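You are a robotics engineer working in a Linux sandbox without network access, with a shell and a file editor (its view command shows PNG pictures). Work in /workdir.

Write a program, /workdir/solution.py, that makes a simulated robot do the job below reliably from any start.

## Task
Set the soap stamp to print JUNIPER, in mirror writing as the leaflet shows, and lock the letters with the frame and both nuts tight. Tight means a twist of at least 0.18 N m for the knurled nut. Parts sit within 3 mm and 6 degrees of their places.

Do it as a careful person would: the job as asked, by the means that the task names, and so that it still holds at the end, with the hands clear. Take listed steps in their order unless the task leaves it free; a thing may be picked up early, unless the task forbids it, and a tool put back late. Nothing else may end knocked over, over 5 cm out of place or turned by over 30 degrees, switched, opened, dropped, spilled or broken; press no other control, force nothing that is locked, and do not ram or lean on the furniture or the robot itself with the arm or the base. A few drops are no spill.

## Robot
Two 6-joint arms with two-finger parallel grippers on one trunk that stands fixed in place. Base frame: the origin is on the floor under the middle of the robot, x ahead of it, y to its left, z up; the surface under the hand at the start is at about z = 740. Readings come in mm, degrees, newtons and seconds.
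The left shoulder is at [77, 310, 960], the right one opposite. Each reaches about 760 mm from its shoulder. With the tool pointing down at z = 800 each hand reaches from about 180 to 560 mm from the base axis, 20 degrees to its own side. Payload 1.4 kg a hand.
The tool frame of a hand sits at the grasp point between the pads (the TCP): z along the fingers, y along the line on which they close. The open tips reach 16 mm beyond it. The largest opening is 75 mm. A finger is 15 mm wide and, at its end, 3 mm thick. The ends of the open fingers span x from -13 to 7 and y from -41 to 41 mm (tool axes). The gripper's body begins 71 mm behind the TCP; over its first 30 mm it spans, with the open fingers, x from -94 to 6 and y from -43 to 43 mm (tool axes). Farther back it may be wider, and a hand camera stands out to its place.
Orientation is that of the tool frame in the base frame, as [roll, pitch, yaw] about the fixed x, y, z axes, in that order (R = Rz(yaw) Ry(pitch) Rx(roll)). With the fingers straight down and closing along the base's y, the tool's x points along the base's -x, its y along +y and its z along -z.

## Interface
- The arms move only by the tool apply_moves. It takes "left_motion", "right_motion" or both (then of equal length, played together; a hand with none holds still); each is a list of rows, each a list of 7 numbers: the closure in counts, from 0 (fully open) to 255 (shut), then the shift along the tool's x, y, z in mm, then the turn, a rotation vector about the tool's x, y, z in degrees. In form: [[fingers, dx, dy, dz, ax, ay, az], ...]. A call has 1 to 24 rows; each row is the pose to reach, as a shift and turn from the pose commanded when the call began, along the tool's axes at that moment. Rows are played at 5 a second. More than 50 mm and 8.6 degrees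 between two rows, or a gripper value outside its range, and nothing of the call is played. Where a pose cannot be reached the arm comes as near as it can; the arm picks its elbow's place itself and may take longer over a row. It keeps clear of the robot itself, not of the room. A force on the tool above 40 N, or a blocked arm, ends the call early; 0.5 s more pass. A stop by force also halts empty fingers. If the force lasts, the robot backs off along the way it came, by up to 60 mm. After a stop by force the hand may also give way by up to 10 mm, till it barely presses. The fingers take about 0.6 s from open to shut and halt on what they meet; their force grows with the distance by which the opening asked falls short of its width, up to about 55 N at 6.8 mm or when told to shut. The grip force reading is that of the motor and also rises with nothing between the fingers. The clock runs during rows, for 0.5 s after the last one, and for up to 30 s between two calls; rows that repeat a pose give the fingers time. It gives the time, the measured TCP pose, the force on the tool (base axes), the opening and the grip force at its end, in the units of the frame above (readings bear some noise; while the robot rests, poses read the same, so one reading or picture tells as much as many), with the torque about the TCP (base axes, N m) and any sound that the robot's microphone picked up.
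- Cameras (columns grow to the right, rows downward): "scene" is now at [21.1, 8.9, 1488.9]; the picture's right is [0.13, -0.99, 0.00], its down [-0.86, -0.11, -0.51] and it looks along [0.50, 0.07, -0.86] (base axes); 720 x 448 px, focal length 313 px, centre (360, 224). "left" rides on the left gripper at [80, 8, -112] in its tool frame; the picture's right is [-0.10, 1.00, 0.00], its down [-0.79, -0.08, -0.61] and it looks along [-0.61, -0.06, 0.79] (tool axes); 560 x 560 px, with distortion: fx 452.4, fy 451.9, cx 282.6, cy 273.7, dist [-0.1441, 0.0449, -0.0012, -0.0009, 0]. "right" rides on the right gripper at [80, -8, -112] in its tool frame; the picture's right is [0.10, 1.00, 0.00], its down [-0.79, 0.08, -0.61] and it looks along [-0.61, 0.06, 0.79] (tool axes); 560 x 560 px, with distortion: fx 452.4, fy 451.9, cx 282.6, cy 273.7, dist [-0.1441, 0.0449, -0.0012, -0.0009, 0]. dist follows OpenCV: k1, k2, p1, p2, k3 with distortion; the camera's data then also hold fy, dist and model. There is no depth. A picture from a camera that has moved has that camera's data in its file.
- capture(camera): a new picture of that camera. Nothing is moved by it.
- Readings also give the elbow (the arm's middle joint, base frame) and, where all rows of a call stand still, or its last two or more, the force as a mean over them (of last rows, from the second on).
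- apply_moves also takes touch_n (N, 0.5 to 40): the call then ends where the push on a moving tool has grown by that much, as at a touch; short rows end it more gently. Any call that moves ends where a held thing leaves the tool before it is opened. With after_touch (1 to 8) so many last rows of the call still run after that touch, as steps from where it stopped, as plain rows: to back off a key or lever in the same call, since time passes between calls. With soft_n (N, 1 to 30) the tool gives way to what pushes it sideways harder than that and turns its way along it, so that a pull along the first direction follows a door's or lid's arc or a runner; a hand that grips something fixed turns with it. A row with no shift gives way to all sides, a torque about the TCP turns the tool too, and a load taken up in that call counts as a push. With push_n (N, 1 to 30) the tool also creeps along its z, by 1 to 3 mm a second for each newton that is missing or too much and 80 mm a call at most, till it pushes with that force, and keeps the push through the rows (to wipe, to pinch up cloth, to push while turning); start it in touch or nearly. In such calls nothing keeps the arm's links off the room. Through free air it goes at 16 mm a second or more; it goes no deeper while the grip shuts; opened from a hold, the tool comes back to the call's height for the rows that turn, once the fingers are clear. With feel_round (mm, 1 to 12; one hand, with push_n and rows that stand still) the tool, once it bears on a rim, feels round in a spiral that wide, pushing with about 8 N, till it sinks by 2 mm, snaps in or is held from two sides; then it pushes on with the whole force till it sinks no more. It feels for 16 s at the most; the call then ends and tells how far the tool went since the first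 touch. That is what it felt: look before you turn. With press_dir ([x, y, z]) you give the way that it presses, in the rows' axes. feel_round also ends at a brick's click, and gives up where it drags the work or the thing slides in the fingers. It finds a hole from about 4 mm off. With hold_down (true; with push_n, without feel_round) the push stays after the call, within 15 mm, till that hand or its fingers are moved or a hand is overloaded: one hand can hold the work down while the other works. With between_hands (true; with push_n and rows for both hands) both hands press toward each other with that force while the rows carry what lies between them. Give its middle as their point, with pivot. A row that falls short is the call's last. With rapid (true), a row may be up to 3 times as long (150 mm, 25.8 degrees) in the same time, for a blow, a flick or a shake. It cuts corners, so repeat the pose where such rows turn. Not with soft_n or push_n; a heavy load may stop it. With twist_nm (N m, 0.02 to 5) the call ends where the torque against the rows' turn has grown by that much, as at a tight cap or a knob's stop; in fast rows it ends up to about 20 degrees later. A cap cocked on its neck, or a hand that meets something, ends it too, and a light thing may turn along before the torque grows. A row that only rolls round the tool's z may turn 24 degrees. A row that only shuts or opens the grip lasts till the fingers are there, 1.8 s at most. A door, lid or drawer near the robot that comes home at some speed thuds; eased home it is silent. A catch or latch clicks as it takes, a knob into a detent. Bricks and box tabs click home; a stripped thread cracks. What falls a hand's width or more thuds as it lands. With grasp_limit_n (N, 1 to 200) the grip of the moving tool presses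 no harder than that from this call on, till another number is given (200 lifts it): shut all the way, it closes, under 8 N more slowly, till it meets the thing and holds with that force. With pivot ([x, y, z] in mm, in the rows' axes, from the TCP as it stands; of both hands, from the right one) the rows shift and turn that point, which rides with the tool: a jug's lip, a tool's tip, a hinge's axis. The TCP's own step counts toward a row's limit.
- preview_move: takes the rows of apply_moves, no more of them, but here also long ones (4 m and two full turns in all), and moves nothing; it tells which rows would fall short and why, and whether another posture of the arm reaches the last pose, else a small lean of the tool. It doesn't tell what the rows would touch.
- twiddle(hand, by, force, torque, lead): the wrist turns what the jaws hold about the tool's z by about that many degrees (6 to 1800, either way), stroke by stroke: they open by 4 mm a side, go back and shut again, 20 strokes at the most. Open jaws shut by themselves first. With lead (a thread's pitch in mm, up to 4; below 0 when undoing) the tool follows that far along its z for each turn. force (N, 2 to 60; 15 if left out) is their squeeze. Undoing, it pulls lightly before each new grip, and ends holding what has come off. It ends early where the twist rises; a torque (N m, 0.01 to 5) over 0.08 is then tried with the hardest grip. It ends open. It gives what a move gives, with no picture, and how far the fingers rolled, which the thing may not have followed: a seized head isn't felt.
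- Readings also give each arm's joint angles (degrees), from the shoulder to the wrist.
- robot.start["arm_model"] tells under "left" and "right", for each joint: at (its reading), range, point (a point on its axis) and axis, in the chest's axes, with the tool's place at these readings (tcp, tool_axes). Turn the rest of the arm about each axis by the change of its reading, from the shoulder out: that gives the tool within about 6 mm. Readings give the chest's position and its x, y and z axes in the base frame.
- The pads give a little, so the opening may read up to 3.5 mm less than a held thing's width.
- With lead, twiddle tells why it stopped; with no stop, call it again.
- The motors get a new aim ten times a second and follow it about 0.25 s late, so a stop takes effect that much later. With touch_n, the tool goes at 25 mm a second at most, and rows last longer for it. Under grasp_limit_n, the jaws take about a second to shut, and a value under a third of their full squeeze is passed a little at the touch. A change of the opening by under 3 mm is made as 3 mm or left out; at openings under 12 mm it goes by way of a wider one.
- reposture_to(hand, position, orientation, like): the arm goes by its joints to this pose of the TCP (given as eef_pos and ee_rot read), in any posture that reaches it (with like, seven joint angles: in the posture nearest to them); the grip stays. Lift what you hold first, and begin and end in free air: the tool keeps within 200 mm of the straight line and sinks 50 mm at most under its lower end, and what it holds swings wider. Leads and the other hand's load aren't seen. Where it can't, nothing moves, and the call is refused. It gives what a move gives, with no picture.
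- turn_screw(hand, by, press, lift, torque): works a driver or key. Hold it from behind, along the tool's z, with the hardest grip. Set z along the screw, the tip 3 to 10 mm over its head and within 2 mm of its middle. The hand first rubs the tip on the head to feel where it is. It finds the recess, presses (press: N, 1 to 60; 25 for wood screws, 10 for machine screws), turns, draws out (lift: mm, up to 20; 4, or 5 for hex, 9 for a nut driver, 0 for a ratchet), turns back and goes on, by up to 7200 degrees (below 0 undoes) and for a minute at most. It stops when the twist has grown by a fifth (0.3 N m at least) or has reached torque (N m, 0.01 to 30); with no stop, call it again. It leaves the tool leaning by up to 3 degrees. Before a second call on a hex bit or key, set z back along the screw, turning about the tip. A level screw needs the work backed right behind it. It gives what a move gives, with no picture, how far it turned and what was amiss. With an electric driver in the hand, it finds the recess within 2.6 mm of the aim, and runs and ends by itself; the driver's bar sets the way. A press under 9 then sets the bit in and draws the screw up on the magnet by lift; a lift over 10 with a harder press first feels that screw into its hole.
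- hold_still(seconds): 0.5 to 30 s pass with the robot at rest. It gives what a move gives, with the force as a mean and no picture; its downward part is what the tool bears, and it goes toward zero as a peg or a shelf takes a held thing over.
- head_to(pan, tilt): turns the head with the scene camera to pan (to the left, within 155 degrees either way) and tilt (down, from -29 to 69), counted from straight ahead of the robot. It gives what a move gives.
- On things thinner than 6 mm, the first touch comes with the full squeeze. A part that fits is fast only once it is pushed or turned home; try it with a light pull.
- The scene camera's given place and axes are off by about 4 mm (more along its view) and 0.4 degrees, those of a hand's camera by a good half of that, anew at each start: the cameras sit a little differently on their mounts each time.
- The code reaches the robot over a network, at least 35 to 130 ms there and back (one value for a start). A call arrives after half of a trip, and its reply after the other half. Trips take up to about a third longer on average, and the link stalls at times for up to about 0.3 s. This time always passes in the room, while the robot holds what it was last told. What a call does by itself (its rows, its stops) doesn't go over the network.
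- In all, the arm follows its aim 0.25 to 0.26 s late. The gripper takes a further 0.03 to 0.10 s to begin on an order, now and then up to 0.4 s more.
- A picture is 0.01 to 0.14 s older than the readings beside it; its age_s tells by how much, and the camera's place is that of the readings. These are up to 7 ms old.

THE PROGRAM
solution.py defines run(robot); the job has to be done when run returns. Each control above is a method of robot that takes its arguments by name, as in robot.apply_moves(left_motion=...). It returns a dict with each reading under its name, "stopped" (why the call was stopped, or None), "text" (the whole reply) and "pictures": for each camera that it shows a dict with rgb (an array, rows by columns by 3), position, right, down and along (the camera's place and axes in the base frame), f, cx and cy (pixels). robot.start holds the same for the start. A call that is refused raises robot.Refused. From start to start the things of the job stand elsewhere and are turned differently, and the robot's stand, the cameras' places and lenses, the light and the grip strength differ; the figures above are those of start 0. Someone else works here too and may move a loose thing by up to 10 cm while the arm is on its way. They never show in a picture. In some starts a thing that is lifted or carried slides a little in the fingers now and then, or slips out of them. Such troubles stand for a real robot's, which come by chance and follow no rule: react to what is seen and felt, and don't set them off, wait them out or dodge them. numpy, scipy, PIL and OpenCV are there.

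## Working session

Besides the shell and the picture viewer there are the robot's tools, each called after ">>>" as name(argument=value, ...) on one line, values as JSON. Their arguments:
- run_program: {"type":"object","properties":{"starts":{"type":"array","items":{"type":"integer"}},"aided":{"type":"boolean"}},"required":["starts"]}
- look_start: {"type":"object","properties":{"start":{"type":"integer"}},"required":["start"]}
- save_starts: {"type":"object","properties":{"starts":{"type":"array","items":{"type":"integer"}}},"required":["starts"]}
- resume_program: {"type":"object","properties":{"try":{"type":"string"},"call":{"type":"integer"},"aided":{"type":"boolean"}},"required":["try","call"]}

Start 0 reads:
time_s: 0.0
left_eef_pos: [268.7, 454.4, 960.2]
left_ee_rot: [179.9, -0.4, -179.8]
left_wrist_force: [-0.8, -0.3, 0.3]
left_moment: [0.0, 0.01, -0.03]
left_width: 75.1
left_gripper_force: 0.0
left_joint angles: [-31.3, 5.7, 0.0, 103.2, 71.4, 90.3, -31.1]
left_elbow: [99.2, 324.0, 1223.0]
right_eef_pos: [378.2, -198.4, 961.9]
right_ee_rot: [179.3, 0.4, -179.9]
right_wrist_force: [-0.4, 0.4, -0.7]
right_moment: [0.04, 0.0, -0.03]
right_width: 75.1
right_gripper_force: 0.1
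right_joint angles: [15.5, 22.6, 0.0, 81.4, 75.4, 89.5, 15.3]
right_elbow: [177.1, -268.0, 1204.0]
chest position: [0.0, -0.1, 960.0]
chest axes: [[1.0, 0.0, 0.0], [0.0, 1.0, 0.0], [0.0, 0.0, 1.0]]
head pan, tilt: [7.5, 59.6]
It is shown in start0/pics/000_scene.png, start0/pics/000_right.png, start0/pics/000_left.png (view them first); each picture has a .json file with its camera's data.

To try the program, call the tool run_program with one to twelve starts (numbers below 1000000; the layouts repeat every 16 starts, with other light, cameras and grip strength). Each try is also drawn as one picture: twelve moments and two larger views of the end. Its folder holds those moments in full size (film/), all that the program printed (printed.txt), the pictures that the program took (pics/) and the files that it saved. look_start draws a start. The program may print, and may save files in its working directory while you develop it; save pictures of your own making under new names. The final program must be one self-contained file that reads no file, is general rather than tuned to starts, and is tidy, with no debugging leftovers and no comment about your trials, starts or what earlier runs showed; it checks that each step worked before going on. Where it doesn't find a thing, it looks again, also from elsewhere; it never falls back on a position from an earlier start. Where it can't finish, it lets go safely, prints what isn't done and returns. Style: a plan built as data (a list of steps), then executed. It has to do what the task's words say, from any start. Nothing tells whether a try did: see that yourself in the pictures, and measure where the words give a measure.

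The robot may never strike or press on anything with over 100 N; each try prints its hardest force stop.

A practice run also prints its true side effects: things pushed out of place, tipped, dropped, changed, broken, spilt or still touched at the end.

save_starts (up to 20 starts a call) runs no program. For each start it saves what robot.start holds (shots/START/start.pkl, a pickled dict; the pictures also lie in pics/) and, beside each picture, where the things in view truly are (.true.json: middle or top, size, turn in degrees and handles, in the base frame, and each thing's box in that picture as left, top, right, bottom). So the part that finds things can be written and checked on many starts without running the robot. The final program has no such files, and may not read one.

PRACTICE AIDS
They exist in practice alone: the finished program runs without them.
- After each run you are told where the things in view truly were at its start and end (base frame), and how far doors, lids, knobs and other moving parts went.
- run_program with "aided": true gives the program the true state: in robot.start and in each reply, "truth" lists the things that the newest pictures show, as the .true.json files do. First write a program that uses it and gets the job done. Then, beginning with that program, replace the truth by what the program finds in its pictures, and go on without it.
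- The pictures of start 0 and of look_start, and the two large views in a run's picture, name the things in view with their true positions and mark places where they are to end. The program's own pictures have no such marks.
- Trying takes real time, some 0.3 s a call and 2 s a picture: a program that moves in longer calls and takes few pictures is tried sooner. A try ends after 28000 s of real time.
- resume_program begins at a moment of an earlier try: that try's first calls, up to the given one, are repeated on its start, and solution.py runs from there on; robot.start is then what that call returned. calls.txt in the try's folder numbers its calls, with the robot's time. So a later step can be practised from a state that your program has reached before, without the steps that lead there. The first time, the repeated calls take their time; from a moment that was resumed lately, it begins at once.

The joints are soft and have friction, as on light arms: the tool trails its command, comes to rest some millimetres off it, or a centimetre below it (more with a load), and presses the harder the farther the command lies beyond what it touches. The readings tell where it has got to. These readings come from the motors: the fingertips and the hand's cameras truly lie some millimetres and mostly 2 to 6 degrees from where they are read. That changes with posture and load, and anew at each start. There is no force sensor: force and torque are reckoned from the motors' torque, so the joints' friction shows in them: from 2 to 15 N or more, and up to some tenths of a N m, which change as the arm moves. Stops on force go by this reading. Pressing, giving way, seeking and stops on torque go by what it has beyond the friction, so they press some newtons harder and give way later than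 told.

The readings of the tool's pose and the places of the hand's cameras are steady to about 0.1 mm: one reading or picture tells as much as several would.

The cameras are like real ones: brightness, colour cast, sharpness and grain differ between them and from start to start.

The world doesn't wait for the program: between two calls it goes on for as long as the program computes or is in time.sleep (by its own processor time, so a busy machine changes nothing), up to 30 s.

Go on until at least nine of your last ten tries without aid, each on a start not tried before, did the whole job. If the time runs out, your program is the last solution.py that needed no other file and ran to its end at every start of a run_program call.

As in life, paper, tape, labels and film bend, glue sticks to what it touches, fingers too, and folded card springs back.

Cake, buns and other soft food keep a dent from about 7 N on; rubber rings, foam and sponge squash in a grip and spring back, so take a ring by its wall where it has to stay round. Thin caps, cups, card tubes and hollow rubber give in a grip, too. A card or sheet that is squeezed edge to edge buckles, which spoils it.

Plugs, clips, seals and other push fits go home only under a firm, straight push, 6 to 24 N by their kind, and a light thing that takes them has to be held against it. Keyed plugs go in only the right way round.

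```bash
cd /workdir; ls -laR . | head -50; cat start0/pics/*.json; nproc; free -g; python3 -c "import cv2, scipy, numpy; print(cv2.__version__, scipy.__version__, numpy.__version__)"
```

```text
.:
total 16
drwxr-xr-x  4 agent agent 4096 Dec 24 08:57 .
drwxr-xr-x 22 root  root  4096 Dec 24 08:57 ..
drwxr-xr-x  2 agent agent 4096 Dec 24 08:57 pics
drwxr-xr-x  3 agent agent 4096 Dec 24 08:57 start0

./pics:
total 8
drwxr-xr-x 2 agent agent 4096 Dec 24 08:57 .
drwxr-xr-x 4 agent agent 4096 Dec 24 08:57 ..

./start0:
total 12
drwxr-xr-x 3 agent agent 4096 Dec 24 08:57 .
drwxr-xr-x 4 agent agent 4096 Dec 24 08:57 ..
drwxr-xr-x 2 agent agent 4096 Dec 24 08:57 pics

./start0/pics:
total 1396
drwxr-xr-x 2 agent agent   4096 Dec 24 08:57 .
drwxr-xr-x 3 agent agent   4096 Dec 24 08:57 ..
-rw-r--r-- 1 agent agent    277 Jan  1  1970 000_left.json
-rw-r--r-- 1 agent agent 437402 Jan  1  1970 000_left.png
-rw-r--r-- 1 agent agent    276 Jan  1  1970 000_right.json
-rw-r--r-- 1 agent agent 455624 Jan  1  1970 000_right.png
-rw-r--r-- 1 agent agent    191 Jan  1  1970 000_scene.json
-rw-r--r-- 1 agent agent 508585 Jan  1  1970 000_scene.png
{"position": [189.6, 462.8, 1072.5], "right": [0.0939, 0.9956, -0.0002], "down": [0.7919, -0.0745, 0.606], "along": [0.6033, -0.0571, -0.7955], "f": 452.4, "cx": 282.6, "cy": 273.7, "fy": 451.9, "dist": [-0.1441, 0.0449, -0.0012, -0.0009, 0], "model": "radial", "age_s": 0.043}{"position": [298.0, -207.9, 1073.7], "right": [-0.0998, 0.995, 0.0102], "down": [0.7828, 0.0721, 0.6181], "along": [0.6142, 0.0697, -0.7861], "f": 452.4, "cx": 282.6, "cy": 273.7, "fy": 451.9, "dist": [-0.1441, 0.0449, -0.0012, -0.0009, 0], "model": "radial", "age_s": 0.033}{"position": [21.1, 8.9, 1488.9], "right": [0.1313, -0.9913, 0.0], "down": [-0.8555, -0.1133, -0.5053],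 "along": [0.5009, 0.0663, -0.863], "f": 312.6, "cx": 360.0, "cy": 224.0, "age_s": 0.03}2
               total        used        free      shared  buff/cache   available
Mem:               3           0           3           0           0           3
Swap:              0           0           0
4.12.0 1.16.1 2.3.5
```

View /workdir/start0/pics/000_scene.png

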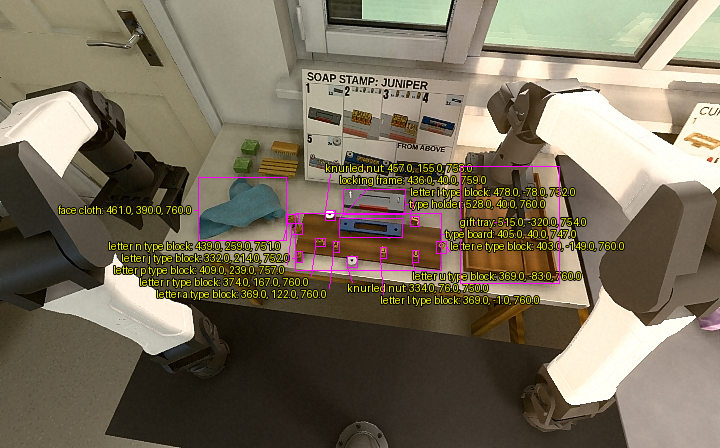

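View /workdir/start0/pics/000_right.png

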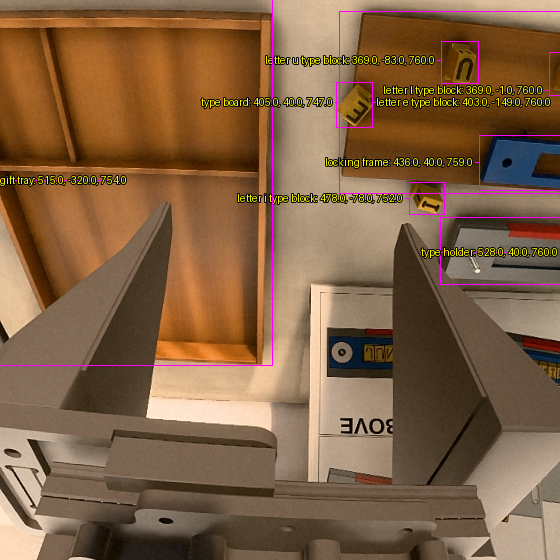

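View /workdir/start0/pics/000_left.png

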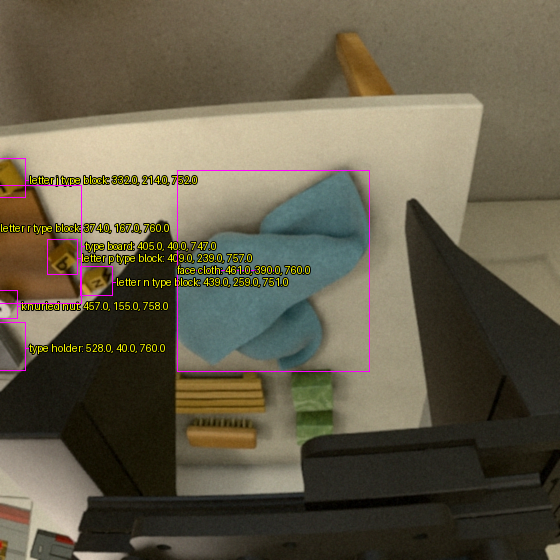

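>>> save_starts(starts=[0,1,2,3,4,5,6,7,8,9,10,11,12,13,14,15])

```text
shots/0: start.pkl, pics/000_scene.true.json, pics/000_right.true.json, pics/000_left.true.json
shots/1: start.pkl, pics/000_scene.true.json, pics/000_right.true.json, pics/000_left.true.json
shots/2: start.pkl, pics/000_scene.true.json, pics/000_right.true.json, pics/000_left.true.json
shots/3: start.pkl, pics/000_scene.true.json, pics/000_right.true.json, pics/000_left.true.json
shots/4: start.pkl, pics/000_scene.true.json, pics/000_right.true.json, pics/000_left.true.json
shots/5: start.pkl, pics/000_scene.true.json, pics/000_right.true.json, pics/000_left.true.json
shots/6: start.pkl, pics/000_scene.true.json, pics/000_right.true.json, pics/000_left.true.json
shots/7: start.pkl, pics/000_scene.true.json, pics/000_right.true.json, pics/000_left.true.json
shots/8: start.pkl, pics/000_scene.true.json, pics/000_right.true.json, pics/000_left.true.json
shots/9: start.pkl, pics/000_scene.true.json, pics/000_right.true.json, pics/000_left.true.json
shots/10: start.pkl, pics/000_scene.true.json, pics/000_right.true.json, pics/000_left.true.json
shots/11: start.pkl, pics/000_scene.true.json, pics/000_right.true.json, pics/000_left.true.json
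shots/12: start.pkl, pics/000_scene.true.json, pics/000_right.true.json, pics/000_left.true.json
shots/13: start.pkl, pics/000_scene.true.json, pics/000_right.true.json, pics/000_left.true.json
shots/14: start.pkl, pics/000_scene.true.json, pics/000_right.true.json, pics/000_left.true.json
shots/15: start.pkl, pics/000_scene.true.json, pics/000_right.true.json, pics/000_left.true.json
```

```bash
cd /workdir; ls shots/0 shots/0/pics; cat shots/0/pics/000_scene.true.json; python3 -c "
import pickle
d=pickle.load(open('shots/0/start.pkl','rb'))
for k,v in d.items():
    if k!='pictures': print(k,':',v)
    else:
        for c,p in v.items(): print(c,{a:(b if a!='rgb' else b.shape) for a,b in p.items()})
"
```

```text
shots/0:
pics
start.pkl

shots/0/pics:
000_left.json
000_left.png
000_left.true.json
000_right.json
000_right.png
000_right.true.json
000_scene.json
000_scene.png
000_scene.true.json
{"time_s": 0.0, "things": [{"name": "type holder", "centre": [528.0, 40.0, 760.0], "size": [170.0, 56.0, 41.0], "yaw": -90.0, "tilt": 0, "foot_top_z": [740.0, 781.0], "box": [343, 189, 405, 214]}, {"name": "letter j type block", "centre": [332.0, 214.0, 752.0], "size": [12.0, 24.0, 25.0], "yaw": -81.0, "tilt": 0, "foot_top_z": [740.0, 765.0], "box": [296, 251, 302, 262]}, {"name": "letter u type block", "centre": [369.0, -83.0, 760.0], "size": [12.0, 24.0, 25.0], "yaw": -90.0, "tilt": 0, "foot_top_z": [748.0, 773.0], "box": [412, 250, 418, 262]}, {"name": "letter n type block", "centre": [439.0, 259.0, 751.0], "size": [12.0, 24.0, 25.0], "yaw": -166.0, "tilt": 101, "foot_top_z": [736.0, 765.0], "box": [287, 214, 298, 223]}, {"name": "letter i type block", "centre": [478.0, -78.0, 752.0], "size": [12.0, 24.0, 25.0], "yaw": 166.0, "tilt": 0, "foot_top_z": [740.0, 765.0], "box": [410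, 216, 419, 226]}, {"name": "letter p type block", "centre": [409.0, 239.0, 757.0], "size": [12.0, 24.0, 25.0], "yaw": -159.0, "tilt": 29, "foot_top_z": [739.0, 774.0], "box": [291, 223, 302, 234]}, {"name": "letter e type block", "centre": [403.0, -149.0, 760.0], "size": [12.0, 24.0, 25.0], "yaw": 57.0, "tilt": 0, "foot_top_z": [748.0, 773.0], "box": [436, 241, 446, 253]}, {"name": "letter r type block", "centre": [374.0, 167.0, 760.0], "size": [12.0, 24.0, 25.0], "yaw": 8.0, "tilt": 0, "foot_top_z": [748.0, 773.0], "box": [315, 238, 325, 246]}, {"name": "locking frame", "centre": [436.0, 40.0, 759.0], "size": [164.0, 36.0, 8.0], "yaw": -90.0, "tilt": 0, "foot_top_z": [755.0, 763.0], "box": [339, 218, 402, 237]}, {"name": "knurled nut", "centre": [457.0, 155.0, 758.0], "size": [26.0, 26.0, 20.0], "yaw": -56.0, "tilt": 0, "foot_top_z": [748.0, 768.0], "box": [325, 210, 335, 220]}, {"name": "knurled nut", "centre": [334.0, 76.0, 750.0], "size": [26.0, 26.0, 20.0], "yaw": 89.0, "tilt": 0, "foot_top_z": [740.0, 760.0], "box": [347, 256, 357, 267]}, {"name": "gift tray", "centre": [515.0, -320.0, 754.0], "size": [222.0, 332.0, 28.0], "yaw": -90.0, "tilt": 0, "foot_top_z": [740.0, 768.0], "box": [460, 166, 559, 283]}, {"name": "letter l type block", "centre": [369.0, -1.0, 760.0], "size": [12.0, 24.0, 25.0], "yaw": -90.0, "tilt": 0, "foot_top_z": [748.0, 772.0], "box": [380, 247, 386, 258]}, {"name": "face cloth", "centre": [461.0, 390.0, 760.0], "corners": [[345.0, 487.0, 750.0], [445.0, 286.0, 747.0], [536.0, 347.0, 747.0], [529.0, 465.0, 749.0]], "top_z": 786.0, "own_corners": [[548.0, 425.0, 772.0], [472.0, 350.0, 742.0], [536.0, 347.0, 747.0], [345.0, 487.0, 750.0]], "lies_open": 0.28, "box": [198, 177, 286, 240]}, {"name": "type board", "centre": [405.0, 40.0, 747.0], "size":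 [380.0, 120.0, 15.0], "yaw": -90.0, "tilt": 0, "foot_top_z": [740.0, 755.0], "box": [295, 213, 441, 270]}, {"name": "letter a type block", "centre": [369.0, 122.0, 760.0], "size": [12.0, 24.0, 25.0], "yaw": -90.0, "tilt": 0, "foot_top_z": [748.0, 773.0], "box": [333, 241, 339, 252]}]}stopped : None
text : time_s: 0.0
left_eef_pos: [268.7, 454.4, 960.2]
left_ee_rot: [179.9, -0.4, -179.8]
left_wrist_force: [-0.8, -0.3, 0.3]
left_moment: [0.0, 0.01, -0.03]
left_width: 75.1
left_gripper_force: 0.0
left_joint angles: [-31.3, 5.7, 0.0, 103.2, 71.4, 90.3, -31.1]
left_elbow: [99.2, 324.0, 1223.0]
right_eef_pos: [378.2, -198.4, 961.9]
right_ee_rot: [179.3, 0.4, -179.9]
right_wrist_force: [-0.4, 0.4, -0.7]
right_moment: [0.04, 0.0, -0.03]
right_width: 75.1
right_gripper_force: 0.1
right_joint angles: [15.5, 22.6, 0.0, 81.4, 75.4, 89.5, 15.3]
right_elbow: [177.1, -268.0, 1204.0]
chest position: [0.0, -0.1, 960.0]
chest axes: [[1.0, 0.0, 0.0], [0.0, 1.0, 0.0], [0.0, 0.0, 1.0]]
head pan, tilt: [7.5, 59.6]
time_s : 0.0
left_eef_pos : [268.7, 454.4, 960.2]
left_ee_rot : [179.9, -0.4, -179.8]
left_wrist_force : [-0.8, -0.3, 0.3]
left_moment : [0.0, 0.01, -0.03]
left_width : 75.1
left_gripper_force : 0.0
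left_joint angles : [-31.3, 5.7, 0.0, 103.2, 71.4, 90.3, -31.1]
left_elbow : [99.2, 324.0, 1223.0]
right_eef_pos : [378.2, -198.4, 961.9]
right_ee_rot : [179.3, 0.4, -179.9]
right_wrist_force : [-0.4, 0.4, -0.7]
right_moment : [0.04, 0.0, -0.03]
right_width : 75.1
right_gripper_force : 0.1
right_joint angles : [15.5, 22.6, 0.0, 81.4, 75.4, 89.5, 15.3]
right_elbow : [177.1, -268.0, 1204.0]
chest position : [0.0, -0.1, 960.0]
chest axes : [[1.0, 0.0, 0.0], [0.0, 1.0, 0.0], [0.0, 0.0, 1.0]]
head pan, tilt : [7.5, 59.6]
scene {'position': array([  21.1,    8.9, 1488.9]), 'right': array([ 0.1313, -0.9913,  0.    ]), 'down': array([-0.8555, -0.1133, -0.5053]), 'along': array([ 0.5009,  0.0663, -0.863 ]), 'f': 312.6, 'cx': 360.0, 'cy': 224.0, 'age_s': 0.03, 'rgb': (448, 720, 3)}
right {'position': array([ 298. , -207.9, 1073.7]), 'right': array([-0.0998,  0.995 ,  0.0102]), 'down': array([0.7828, 0.0721, 0.6181]), 'along': array([ 0.6142,  0.0697, -0.7861]), 'f': 452.4, 'cx': 282.6, 'cy': 273.7, 'fy': 451.9, 'dist': array([-0.1441,  0.0449, -0.0012, -0.0009,  0.    ]), 'model': 'radial', 'age_s': 0.033, 'rgb': (560, 560, 3)}
left {'position': array([ 189.6,  462.8, 1072.5]), 'right': array([ 9.390e-02,  9.956e-01, -2.000e-04]), 'down': array([ 0.7919, -0.0745,  0.606 ]), 'along': array([ 0.6033, -0.0571, -0.7955]), 'f': 452.4, 'cx': 282.6, 'cy': 273.7, 'fy': 451.9, 'dist': array([-0.1441,  0.0449, -0.0012, -0.0009,  0.    ]), 'model': 'radial', 'age_s': 0.043, 'rgb': (560, 560, 3)}
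arm_model : {'left': {'at': [-31.33, 5.7, 0.0, 103.17, 71.41, 90.25, -31.11], 'range': [[-148.0, 173.0], [-88.0, 118.0], [0.0, 0.0], [2.0, 175.0], [-88.0, 88.0], [2.0, 178.0], [-118.0, 118.0]], 'point': [[60.0, 300.0, -40.9], [77.1, 310.4, 0.0], [77.1, 310.4, 0.0], [99.5, 324.0, 262.7], [314.1, 454.6, 240.2], [347.5, 475.0, 166.0], [313.6, 454.5, 130.9]], 'axis': [[0.0, 0.0, -1.0], [-0.5199, 0.8542, 0.0], [0.0, 0.0, 0.0], [-0.5199, 0.8542, 0.0], [-0.5199, 0.8542, 0.0], [0.8542, 0.5199, -0.0049], [0.0064, -0.0012, 1.0]], 'slides': [False, False, False, False, False, False, False], 'tcp': [268.7, 454.5, 0.2], 'tool_axes': [[-1.0, -0.0038, 0.0064], [-0.0038, 1.0, 0.0012], [-0.0064, 0.0012, -1.0]]}, 'right': {'at': [15.47, 22.61, 0.0, 81.42, 75.37, 89.48, 15.34], 'range': [[-148.0, 173.0], [-88.0, 118.0], [0.0, 0.0], [2.0, 175.0], [-88.0, 88.0], [2.0, 178.0], [-118.0, 118.0]], 'point': [[60.0, -300.0, -40.9], [79.3, -294.6, 0.0], [79.3, -294.6, 0.0], [177.1, -267.6, 243.7], [420.2, -200.3, 242.5], [459.0, -189.6, 168.9], [421.2, -199.7, 133.2]], 'axis': [[0.0, 0.0, 1.0], [-0.2668, 0.9638, 0.0], [0.0, 0.0, 0.0], [-0.2668, 0.9638, 0.0], [-0.2668, 0.9638, 0.0], [-0.9637, -0.2667, -0.0104], [0.0076, 0.0114, -0.9999]], 'slides': [False, False, False, False, False, False, False], 'tcp': [378.2, -198.3, 1.9], 'tool_axes': [[-1.0, -0.0022, -0.0076], [-0.0023, 0.9999, 0.0114], [0.0076, 0.0114, -0.9999]]}}
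```

```bash
cd /workdir; mkdir -p tmp; python3 -c "
import cv2,numpy as np
ims=[cv2.imread(f'shots/{i}/pics/000_scene.png') for i in range(16)]
for k in range(2):
    rows=[np.hstack([ims[k*8+2*r],ims[k*8+2*r+1]]) for r in range(4)]
    cv2.imwrite(f'tmp/all{k}.png',np.vstack(rows))
cv2.imwrite('tmp/z0.png',cv2.resize(ims[0][50:290,260:500],None,fx=5,fy=5,interpolation=cv2.INTER_CUBIC))
"
```

```text
(no output)
```

View /workdir/tmp/z0.png

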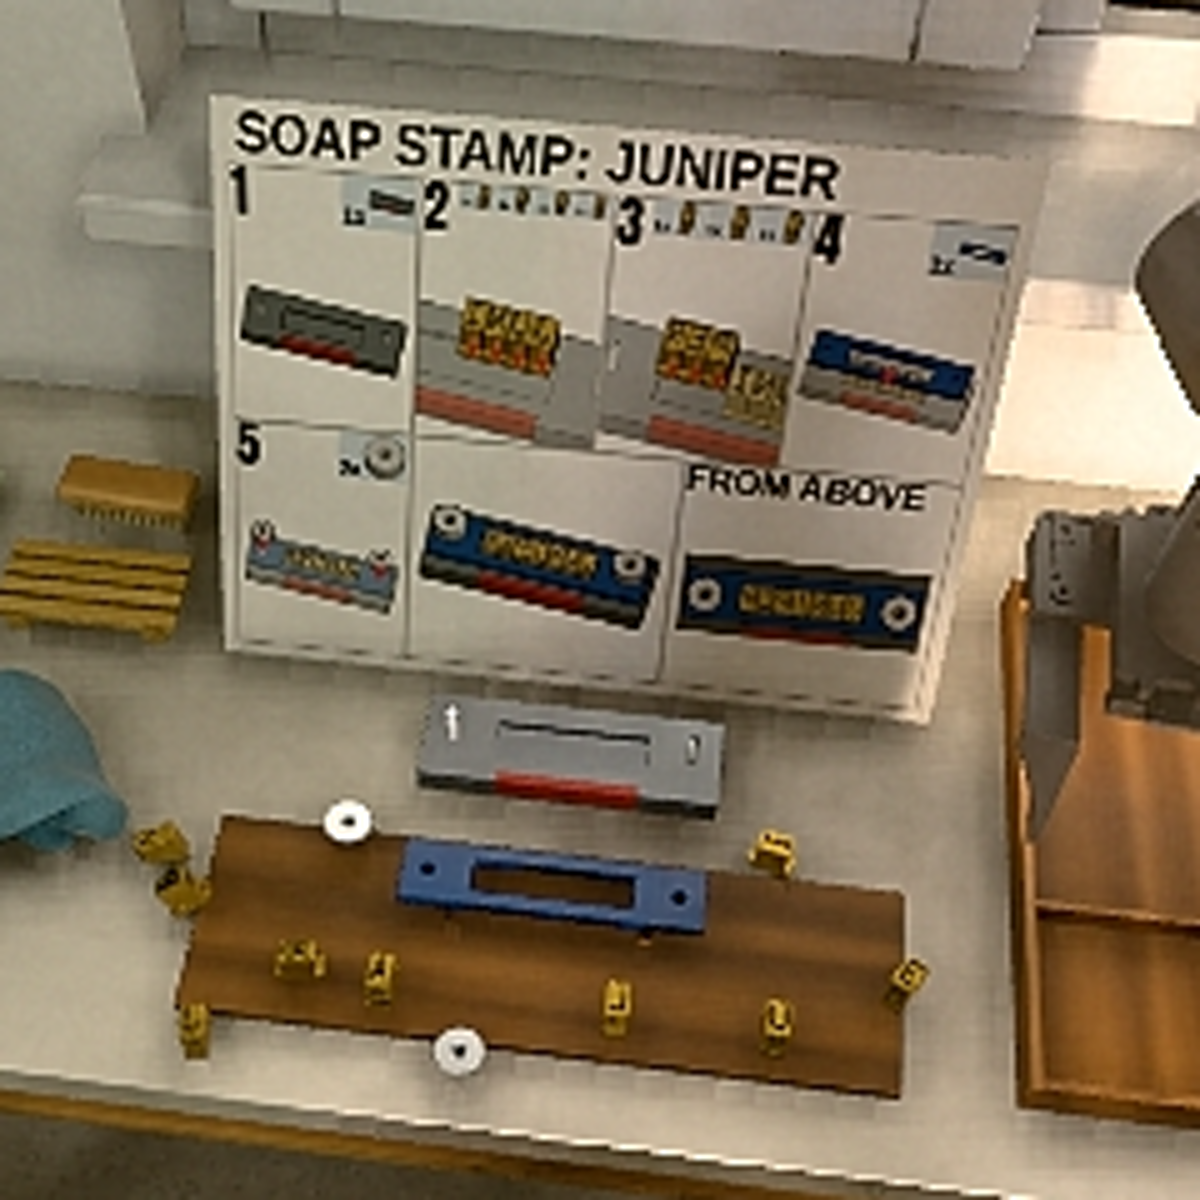

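View /workdir/tmp/all0.png

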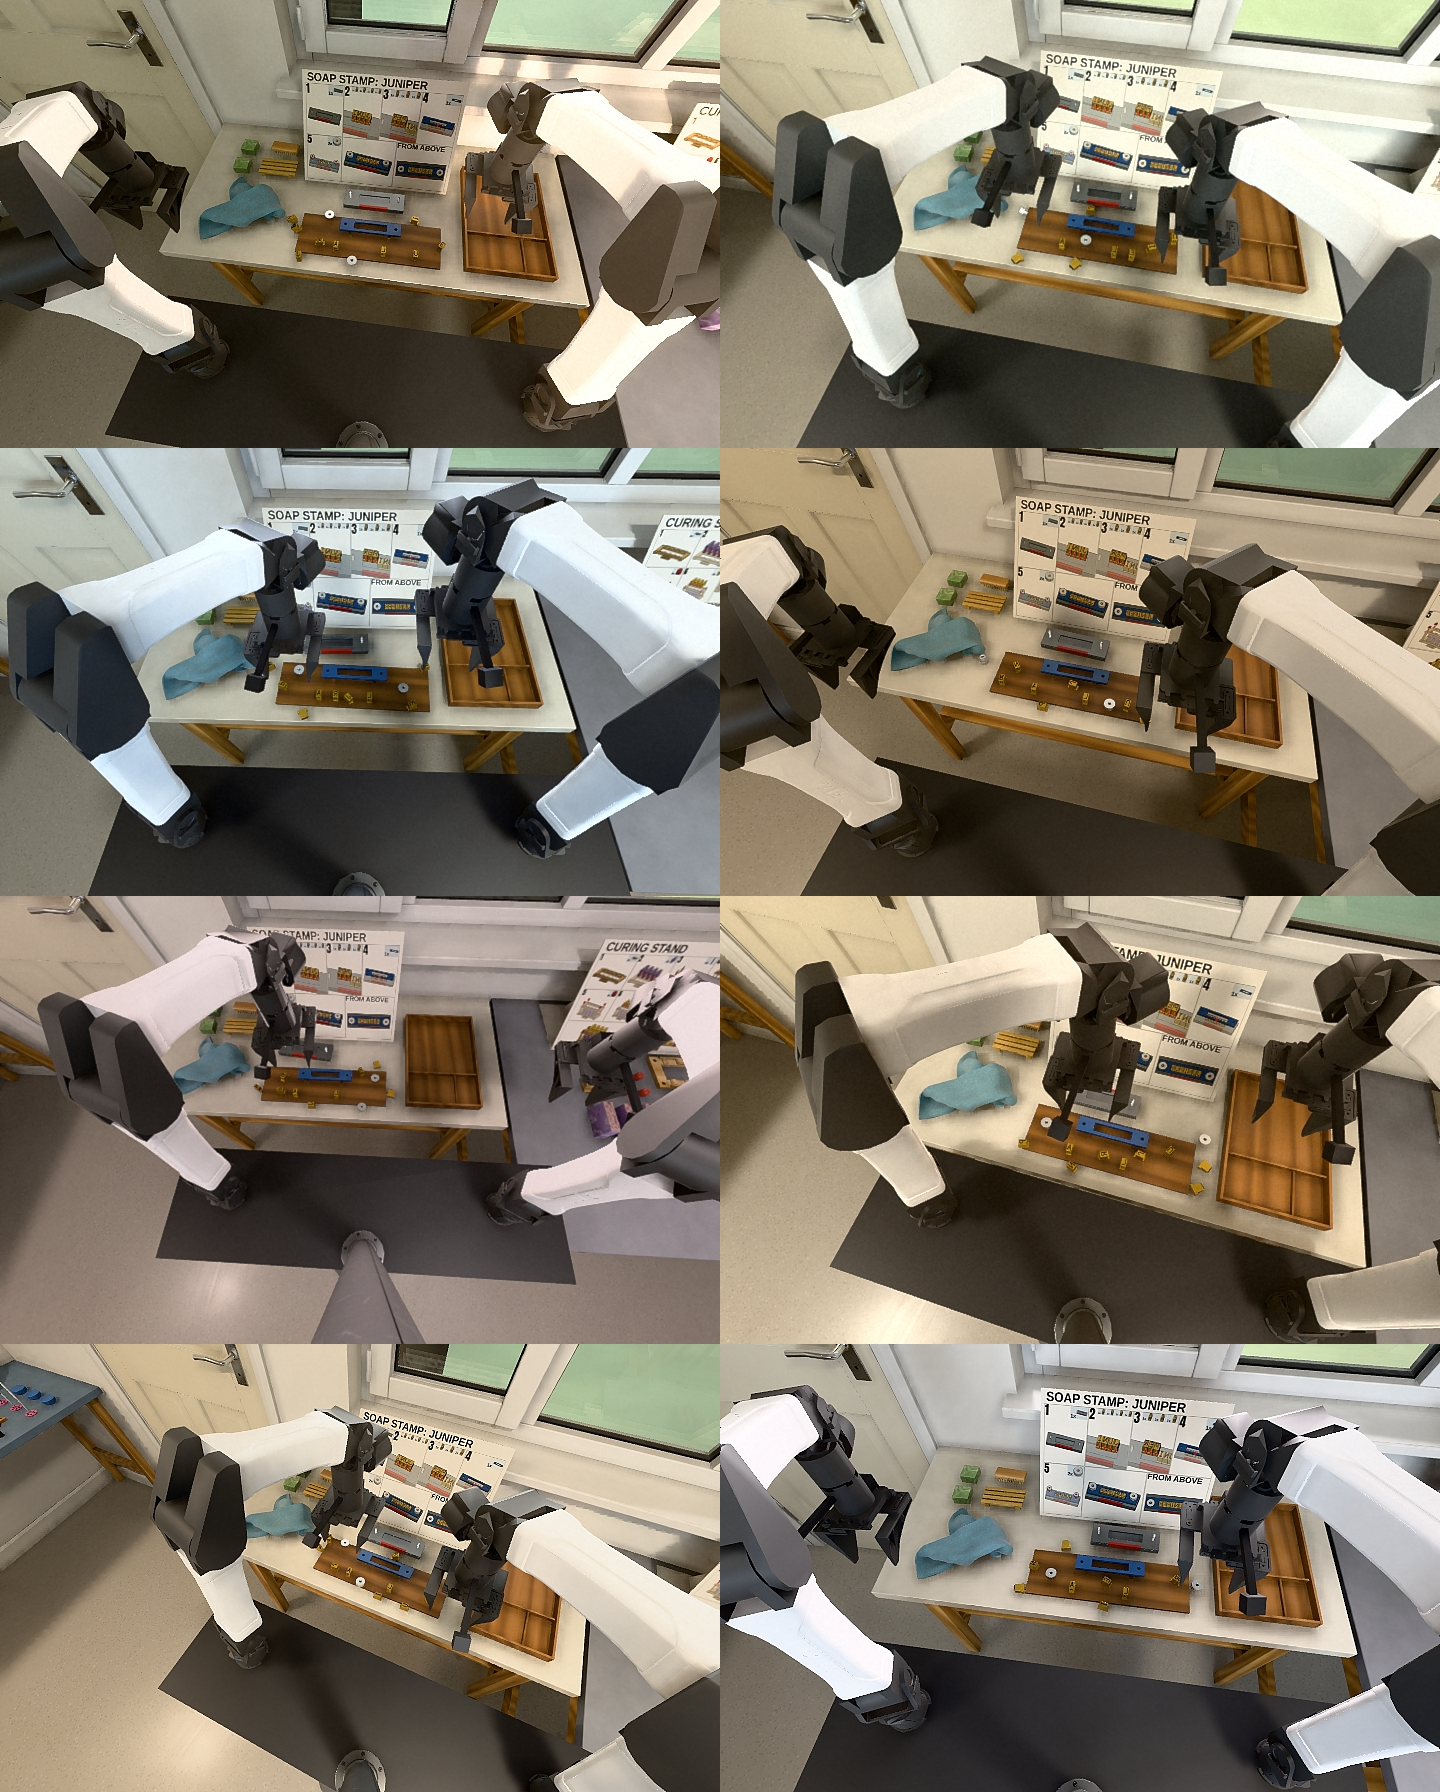

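View /workdir/tmp/all1.png

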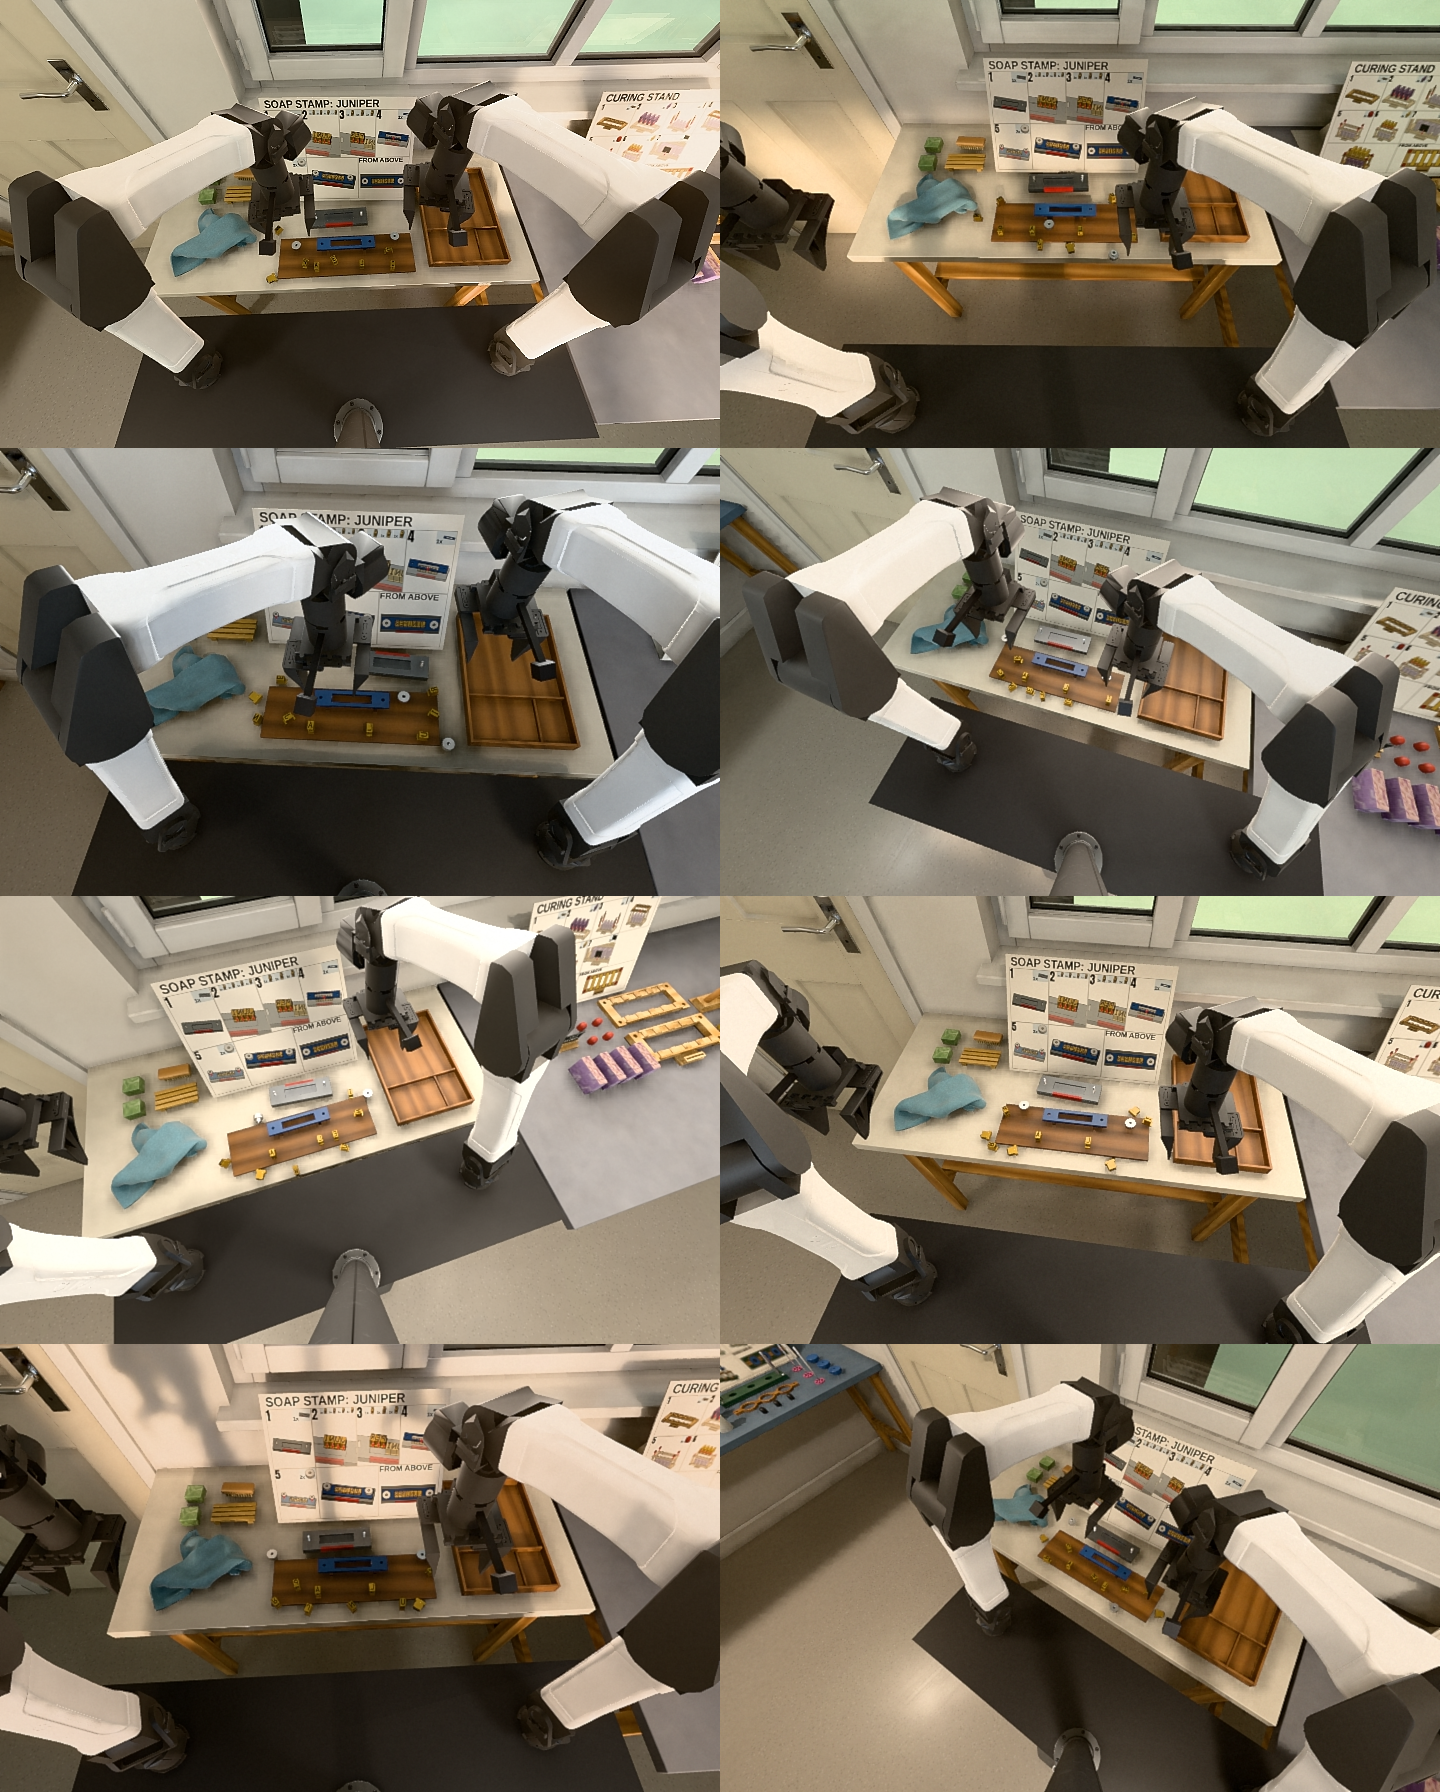

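```bash
cd /workdir; python3 -c "
import json,pickle
for i in range(16):
    T={}
    for c in ['scene','left','right']:
        for t in json.load(open(f'shots/{i}/pics/000_{c}.true.json'))['things']:
            T[(t['name'],tuple(t.get('centre',[])))]=t
    d=pickle.load(open(f'shots/{i}/start.pkl','rb'))
    print('--',i,d['left_eef_pos'],d['right_eef_pos'],d['chest position'],d['pictures']['scene']['position'],d['pictures']['scene']['f'],d['pictures']['left']['f'],d['pictures']['right']['f'])
    s=''
    for k in sorted(T):
        t=T[k]
        n=t['name']
        if any(w in n for w in ['letter','nut','frame','holder','type board']):
            n=n.replace('letter ','').replace(' type block','').replace('knurled ','').replace('locking ','').replace('type ','')
            s+=f\"{n}:{int(t['centre'][0])},{int(t['centre'][1])},{int(t['centre'][2])} y{int(t['yaw'])}\"+(f\" T{t['tilt']}\" if t['tilt'] else '')+' | '
    print(s)
"
```

```text
-- 0 [268.7, 454.4, 960.2] [378.2, -198.4, 961.9] [0.0, -0.1, 960.0] [  21.1    8.9 1488.9] 312.6 452.4 452.4
nut:334,76,750 y89 | nut:457,155,758 y-56 | a:369,122,760 y-90 | e:403,-149,760 y57 | i:478,-78,752 y166 | j:332,214,752 y-81 | l:369,-1,760 y-90 | n:439,259,751 y-166 T101 | p:409,239,757 y-159 T29 | r:374,167,760 y8 | u:369,-83,760 y-90 | frame:436,40,759 y-90 | board:405,40,747 y-90 | holder:528,40,760 y-90 | 
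-- 1 [353.1, 182.6, 962.0] [316.0, -113.1, 962.7] [0.2, -0.2, 959.9] [  23.1   12.6 1491.6] 356.8 452.4 452.4
nut:434,69,758 y94 | nut:498,240,751 y-173 T61 | a:419,122,760 y-90 | e:419,-42,760 y-90 | i:443,-86,760 y-156 | j:530,73,752 y-178 | l:419,-1,760 y-90 | n:366,221,746 y166 T90 | p:528,193,756 y97 T24 | r:376,85,746 y171 T90 | u:480,-137,760 y94 | frame:486,40,759 y-90 | board:455,40,747 y-90 | holder:581,46,760 y-90 | 
-- 2 [305.7, 133.3, 962.0] [301.4, -142.0, 1026.0] [-0.1, -0.1, 959.9] [  20.7    1.7 1487.9] 328.8 452.4 452.4
nut:385,-97,758 y133 | nut:430,165,758 y88 | a:364,109,760 y-92 | e:341,-117,760 y23 | i:316,144,746 y63 T90 | j:356,37,760 y-48 | l:360,-14,760 y-92 | n:446,245,752 y33 | p:387,202,760 y156 | r:363,68,760 y-92 | u:449,-156,760 y26 | frame:429,25,759 y-92 | board:398,26,747 y-92 | holder:521,76,760 y-88 | 
-- 3 [241.3, 484.4, 960.1] [263.8, -65.9, 1011.1] [-0.0, 0.2, 960.1] [  23.    16.2 1492.3] 364.2 452.4 452.4
nut:414,43,758 y23 | nut:478,376,750 y60 T180 | a:419,222,760 y-90 | e:482,-81,751 y176 T101 | i:399,-42,760 y-161 | j:447,136,760 y171 | l:419,99,760 y-90 | n:468,282,760 y-52 | p:381,193,752 y1 | r:425,304,760 y96 | u:423,3,760 y81 | frame:486,140,759 y-90 | board:455,140,747 y-90 | holder:574,161,760 y-93 | 
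-- 4 [344.1, 186.9, 965.8] [285.7, -429.4, 961.0] [0.3, 0.1, 960.0] [  10.2    3.3 1479.1] 270.0 452.4 452.4
nut:334,22,750 y9 | nut:428,-14,758 y75 | a:369,222,760 y-90 | e:454,30,760 y119 | i:489,-18,746 y-164 T90 | j:334,173,752 y2 | l:369,99,760 y-90 | n:383,344,752 y151 | p:373,269,760 y-178 | r:422,265,760 y63 | u:388,-65,746 y-10 T90 | frame:436,140,759 y-90 | board:405,140,747 y-90 | holder:530,213,760 y-96 | 
-- 5 [259.6, 89.0, 995.8] [321.3, -220.6, 992.0] [-0.2, -0.1, 960.0] [  13.4   17.8 1483.6] 347.2 452.4 452.4
nut:313,191,758 y148 | nut:376,-164,750 y-151 | a:269,122,760 y-90 | e:264,-167,746 y-85 T90 | i:317,-177,746 y64 T90 | j:297,-32,760 y170 | l:269,-1,760 y-90 | n:233,107,752 y160 | p:252,226,760 y14 | r:275,45,760 y21 | u:324,-92,760 y60 | frame:336,40,759 y-90 | board:305,40,747 y-90 | holder:417,81,760 y90 | 
-- 6 [330.6, 215.2, 961.1] [269.8, -51.8, 961.7] [-0.1, -0.1, 960.0] [  15.2   27.3 1488.2] 292.5 452.4 452.4
nut:351,180,758 y55 | nut:451,275,758 y-31 | a:369,222,760 y-90 | e:383,-12,760 y39 | i:337,121,752 y180 | j:367,267,760 y-180 | l:369,99,760 y-90 | n:451,328,760 y103 | p:411,343,756 y162 T26 | r:477,123,752 y21 | u:337,43,752 y2 | frame:436,140,759 y-90 | board:405,140,747 y-90 | holder:528,140,760 y-90 | 
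-- 7 [282.3, 427.8, 955.6] [292.3, -159.6, 998.2] [-0.3, 0.1, 960.1] [  19.8    8.7 1487.6] 350.6 452.4 452.4
nut:394,125,758 y-123 | nut:412,-215,750 y168 | a:369,72,760 y-90 | e:391,-6,760 y-25 | i:334,-5,752 y-12 | j:488,105,746 y156 T90 | l:369,-51,760 y-90 | n:412,170,760 y-12 | p:355,195,746 y105 T90 | r:417,-167,760 y-34 | u:480,-199,756 y-103 T22 | frame:436,-10,759 y-90 | board:405,-10,747 y-90 | holder:526,-41,760 y-91 | 
-- 8 [305.3, 133.3, 961.6] [292.6, -158.3, 995.1] [0.1, -0.0, 959.9] [  20.6   -2.9 1487.9] 283.4 452.4 452.4
nut:369,161,758 y91 | nut:387,-119,758 y87 | a:306,102,760 y-89 | e:322,55,760 y119 | i:302,-105,760 y84 | j:280,226,746 y-60 T90 | l:308,-21,760 y-89 | n:382,241,752 y124 | p:316,133,760 y-103 | r:428,220,752 y54 | u:345,-99,760 y-175 | frame:374,21,759 y-89 | board:343,20,747 y-89 | holder:463,41,760 y-88 | 
-- 9 [260.4, 468.3, 994.6] [309.3, -124.3, 962.3] [-0.1, 0.1, 959.9] [2.3900e+01 5.0000e-01 1.4913e+03] 333.7 452.4 452.4
nut:407,-85,750 y-68 T180 | nut:485,80,758 y-19 | a:469,122,760 y-90 | e:563,218,760 y41 | i:452,-132,760 y-173 | j:432,100,752 y-94 | l:469,-1,760 y-90 | n:514,274,752 y-3 | p:469,204,760 y-90 | r:424,23,746 y170 T90 | u:579,-88,756 y-63 T20 | frame:536,40,759 y-90 | board:505,40,747 y-90 | holder:635,62,760 y-88 | 
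-- 10 [264.7, 61.5, 963.4] [338.9, -200.9, 962.6] [-0.0, -0.0, 960.2] [  19.     3.3 1486.4] 360.5 452.4 452.4
nut:245,-165,750 y-175 | nut:344,-73,758 y9 | a:269,122,760 y-90 | e:380,204,752 y-178 | i:308,-138,760 y151 | j:285,172,760 y-144 | l:269,-1,760 y-90 | n:284,241,752 y73 | p:336,257,746 y21 T90 | r:363,-139,760 y16 | u:259,-113,760 y-4 | frame:336,40,759 y-90 | board:305,40,747 y-90 | holder:430,-47,760 y86 | 
-- 11 [279.7, 281.9, 1002.0] [272.2, -4.9, 962.9] [-0.1, 0.0, 960.0] [  15.7   18.7 1485.7] 285.1 452.4 452.4
nut:383,50,758 y90 | nut:426,381,750 y91 | a:319,272,760 y-90 | e:284,245,752 y176 | i:319,26,760 y-90 | j:307,342,760 y-33 | l:319,149,760 y-90 | n:281,298,752 y60 | p:280,206,752 y-67 | r:365,314,760 y-167 | u:282,132,752 y179 | frame:386,190,759 y-90 | board:355,190,747 y-90 | holder:476,212,760 y-89 | 
-- 12 [280.4, 434.6, 983.2] [349.3, -184.5, 963.1] [-0.0, 0.0, 959.9] [   9.   -17.5 1480.1] 293.5 452.4 452.4
nut:361,-161,750 y52 | nut:379,142,752 y87 T90 | e:269,-42,760 y-90 | i:378,-116,752 y-97 | j:283,244,756 y-147 T21 | l:269,-1,760 y-90 | n:311,-118,760 y171 | p:229,166,746 y125 T90 | r:212,77,751 y93 T101 | u:232,-55,752 y-30 | frame:336,40,759 y-90 | board:305,40,747 y-90 | holder:424,14,760 y85 | 
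-- 13 [258.4, 470.9, 989.2] [306.9, -131.8, 961.1] [-0.1, 0.1, 960.0] [  23.7    9.1 1491.7] 340.7 452.4 452.4
nut:483,-50,758 y90 | nut:503,226,758 y-11 | a:419,172,760 y-90 | e:370,-12,746 y-152 T90 | i:499,-94,760 y163 | j:413,308,746 y118 T90 | l:419,49,760 y-90 | n:378,231,746 y-36 T90 | p:483,271,760 y-52 | r:382,281,752 y170 | u:534,-62,746 y138 T90 | frame:486,90,759 y-90 | board:455,90,747 y-90 | holder:579,119,760 y-95 | 
-- 14 [289.7, 417.9, 979.8] [284.9, -174.9, 995.9] [0.0, 0.1, 960.1] [  20.2   -3.4 1487.5] 352.7 452.4 452.4
nut:450,-177,758 y-128 | nut:476,184,750 y-44 | a:369,72,760 y-90 | e:328,-155,746 y-39 T90 | i:407,-193,760 y-157 | j:330,94,752 y69 | l:369,-51,760 y-90 | n:331,-3,752 y-54 | p:389,121,760 y-76 | r:346,167,760 y130 | u:332,-118,752 y-97 | frame:436,-10,759 y-90 | board:405,-10,747 y-90 | holder:513,27,760 y-88 | 
-- 15 [307.0, 251.7, 995.1] [272.2, -6.1, 962.7] [0.0, -0.1, 960.0] [   7.6   36.2 1486. ] 277.2 452.4 452.4
nut:281,103,750 y15 | nut:465,374,750 y102 T180 | a:321,281,760 y-90 | e:344,105,760 y15 | i:372,45,760 y-175 | j:369,319,760 y143 | l:321,158,760 y-90 | n:327,199,760 y-18 | p:298,350,760 y-169 | r:359,413,746 y32 T90 | u:341,-10,746 y111 T90 | frame:388,199,759 y-90 | board:357,199,747 y-90 | holder:466,220,760 y-91 | 
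```

```bash
cd /workdir; mkdir -p dev; cat > dev/base0.py <<'EOF'
import numpy as np, pickle, time, os
from scipy.spatial.transform import Rotation as Rot
def E(rpy): return Rot.from_euler('xyz', rpy, degrees=True).as_matrix()
def RV(v): return Rot.from_rotvec(np.asarray(v,float), degrees=True).as_matrix()
def rv(R): return Rot.from_matrix(R).as_rotvec(degrees=True)
DOWN=np.diag([-1.,1,-1])
def ori(yaw=0,pitch=0,roll=0):
    return RV([0,0,yaw])@RV([0,-pitch,0])@RV([roll,0,0])@DOWN
class B:
    def __init__(s,robot):
        s.r=robot; s.last=robot.start; s.log=[]
        s.cmd={h:(np.array(s.last[h+'_eef_pos']),E(s.last[h+'_ee_rot'])) for h in('left','right')}
        s.g={'left':0,'right':0}
    def go(s,h,p,R,g=None,step=35,astep=7,hold=0,**kw):
        p=np.array(p,float)
        if g is not None: s.g[h]=g
        while True:
            p0,R0=s.cmd[h]
            d=R0.T@(p-p0); a=rv(R0.T@R)
            n=max(1,int(np.ceil(np.linalg.norm(d)/step)),int(np.ceil(np.linalg.norm(a)/astep)))
            m=min(n,24-hold)
            rows=[[s.g[h],*(d*k/n),*(a*k/n)] for k in range(1,m+1)]
            rows+=[rows[-1]]*hold
            s.last=s.r.apply_moves(**{h+'_motion':[[float(x) for x in r] for r in rows]},**kw)
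            s.cmd[h]=(p0+R0@d*m/n,R0@RV(a*m/n))
            if m==n or s.last['stopped']: break
        L=s.last
        print(h,'t',L['time_s'],'to',p.round(1),'err',(np.array(L[h+'_eef_pos'])-p).round(1),rv(E(L[h+'_ee_rot'])@R.T).round(1),'F',L[h+'_wrist_force'],'w',L[h+'_width'],L['stopped'],list(L['pictures']))
        return L
    def snap(s,c,tag=''):
        L=s.r.capture(camera=c)
        s.log.append(dict(tag=tag,cam=c,rep={k:v for k,v in L.items() if k!='pictures'},pic=dict(L['pictures'][c]),cmd=dict(s.cmd)))
        return L
    def save(s):
        pickle.dump(s.log,open('log.pkl','wb'))
EOF
cat dev/base0.py > solution.py; cat >> solution.py <<'EOF'
def run(robot):
    b=B(robot)
    print(os.getcwd(), [m for m in dir(robot) if not m.startswith('_')])
    t=time.time()
    L=b.go('right',[440,-20,920],ori(0,20)); print(time.time()-t); print(L['text']); t=time.time()
    L=b.snap('right','leaflet'); print(time.time()-t); print(L['text']); print(list(L.keys()))
    b.go('right',[520,-70,840],ori(0,20)); b.snap('right','leaflet')
    b.go('right',[520,60,930],ori(0,25)); b.snap('right','leaflet')
    b.go('right',[520,120,850],ori(10,20)); b.snap('right','leaflet')
    b.go('right',[500,40,830],ori(0,0)); b.snap('right','holder')
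    b.go('right',[528,40,815],ori(90,0)); b.snap('right','holder')
    b.go('right',[436,40,810],ori(90,0)); b.snap('right','frame')
    b.go('right',[369,-83,800],ori(90,0)); b.snap('right','u')
    b.go('right',[369,-83,800],ori(45,0)); b.snap('right','u')
    b.go('right',[369,-83,800],ori(0,0)); b.snap('right','u')
    b.go('right',[369,-83,800],ori(0,0),g=128,hold=3); b.snap('right','u')
    b.go('right',[369,-83,800],ori(0,0),g=255,hold=3); b.snap('right','u')
    b.go('right',[330,-250,900],ori(0,0),g=0)
    b.go('left',[430,250,810],ori(0,0)); b.snap('left','n')
    b.go('left',[430,250,810],ori(-90,0)); b.snap('left','n')
    b.go('left',[450,155,800],ori(0,0)); b.snap('left','nut')
    b.go('left',[330,76,790],ori(-30,35)); b.snap('left','nut')
    b.go('left',[330,76,900],ori(-30,0));
    b.go('left',[300,400,960],ori(0,0)); b.snap('scene')
    b.save()
EOF
```

```text
(no output)
```

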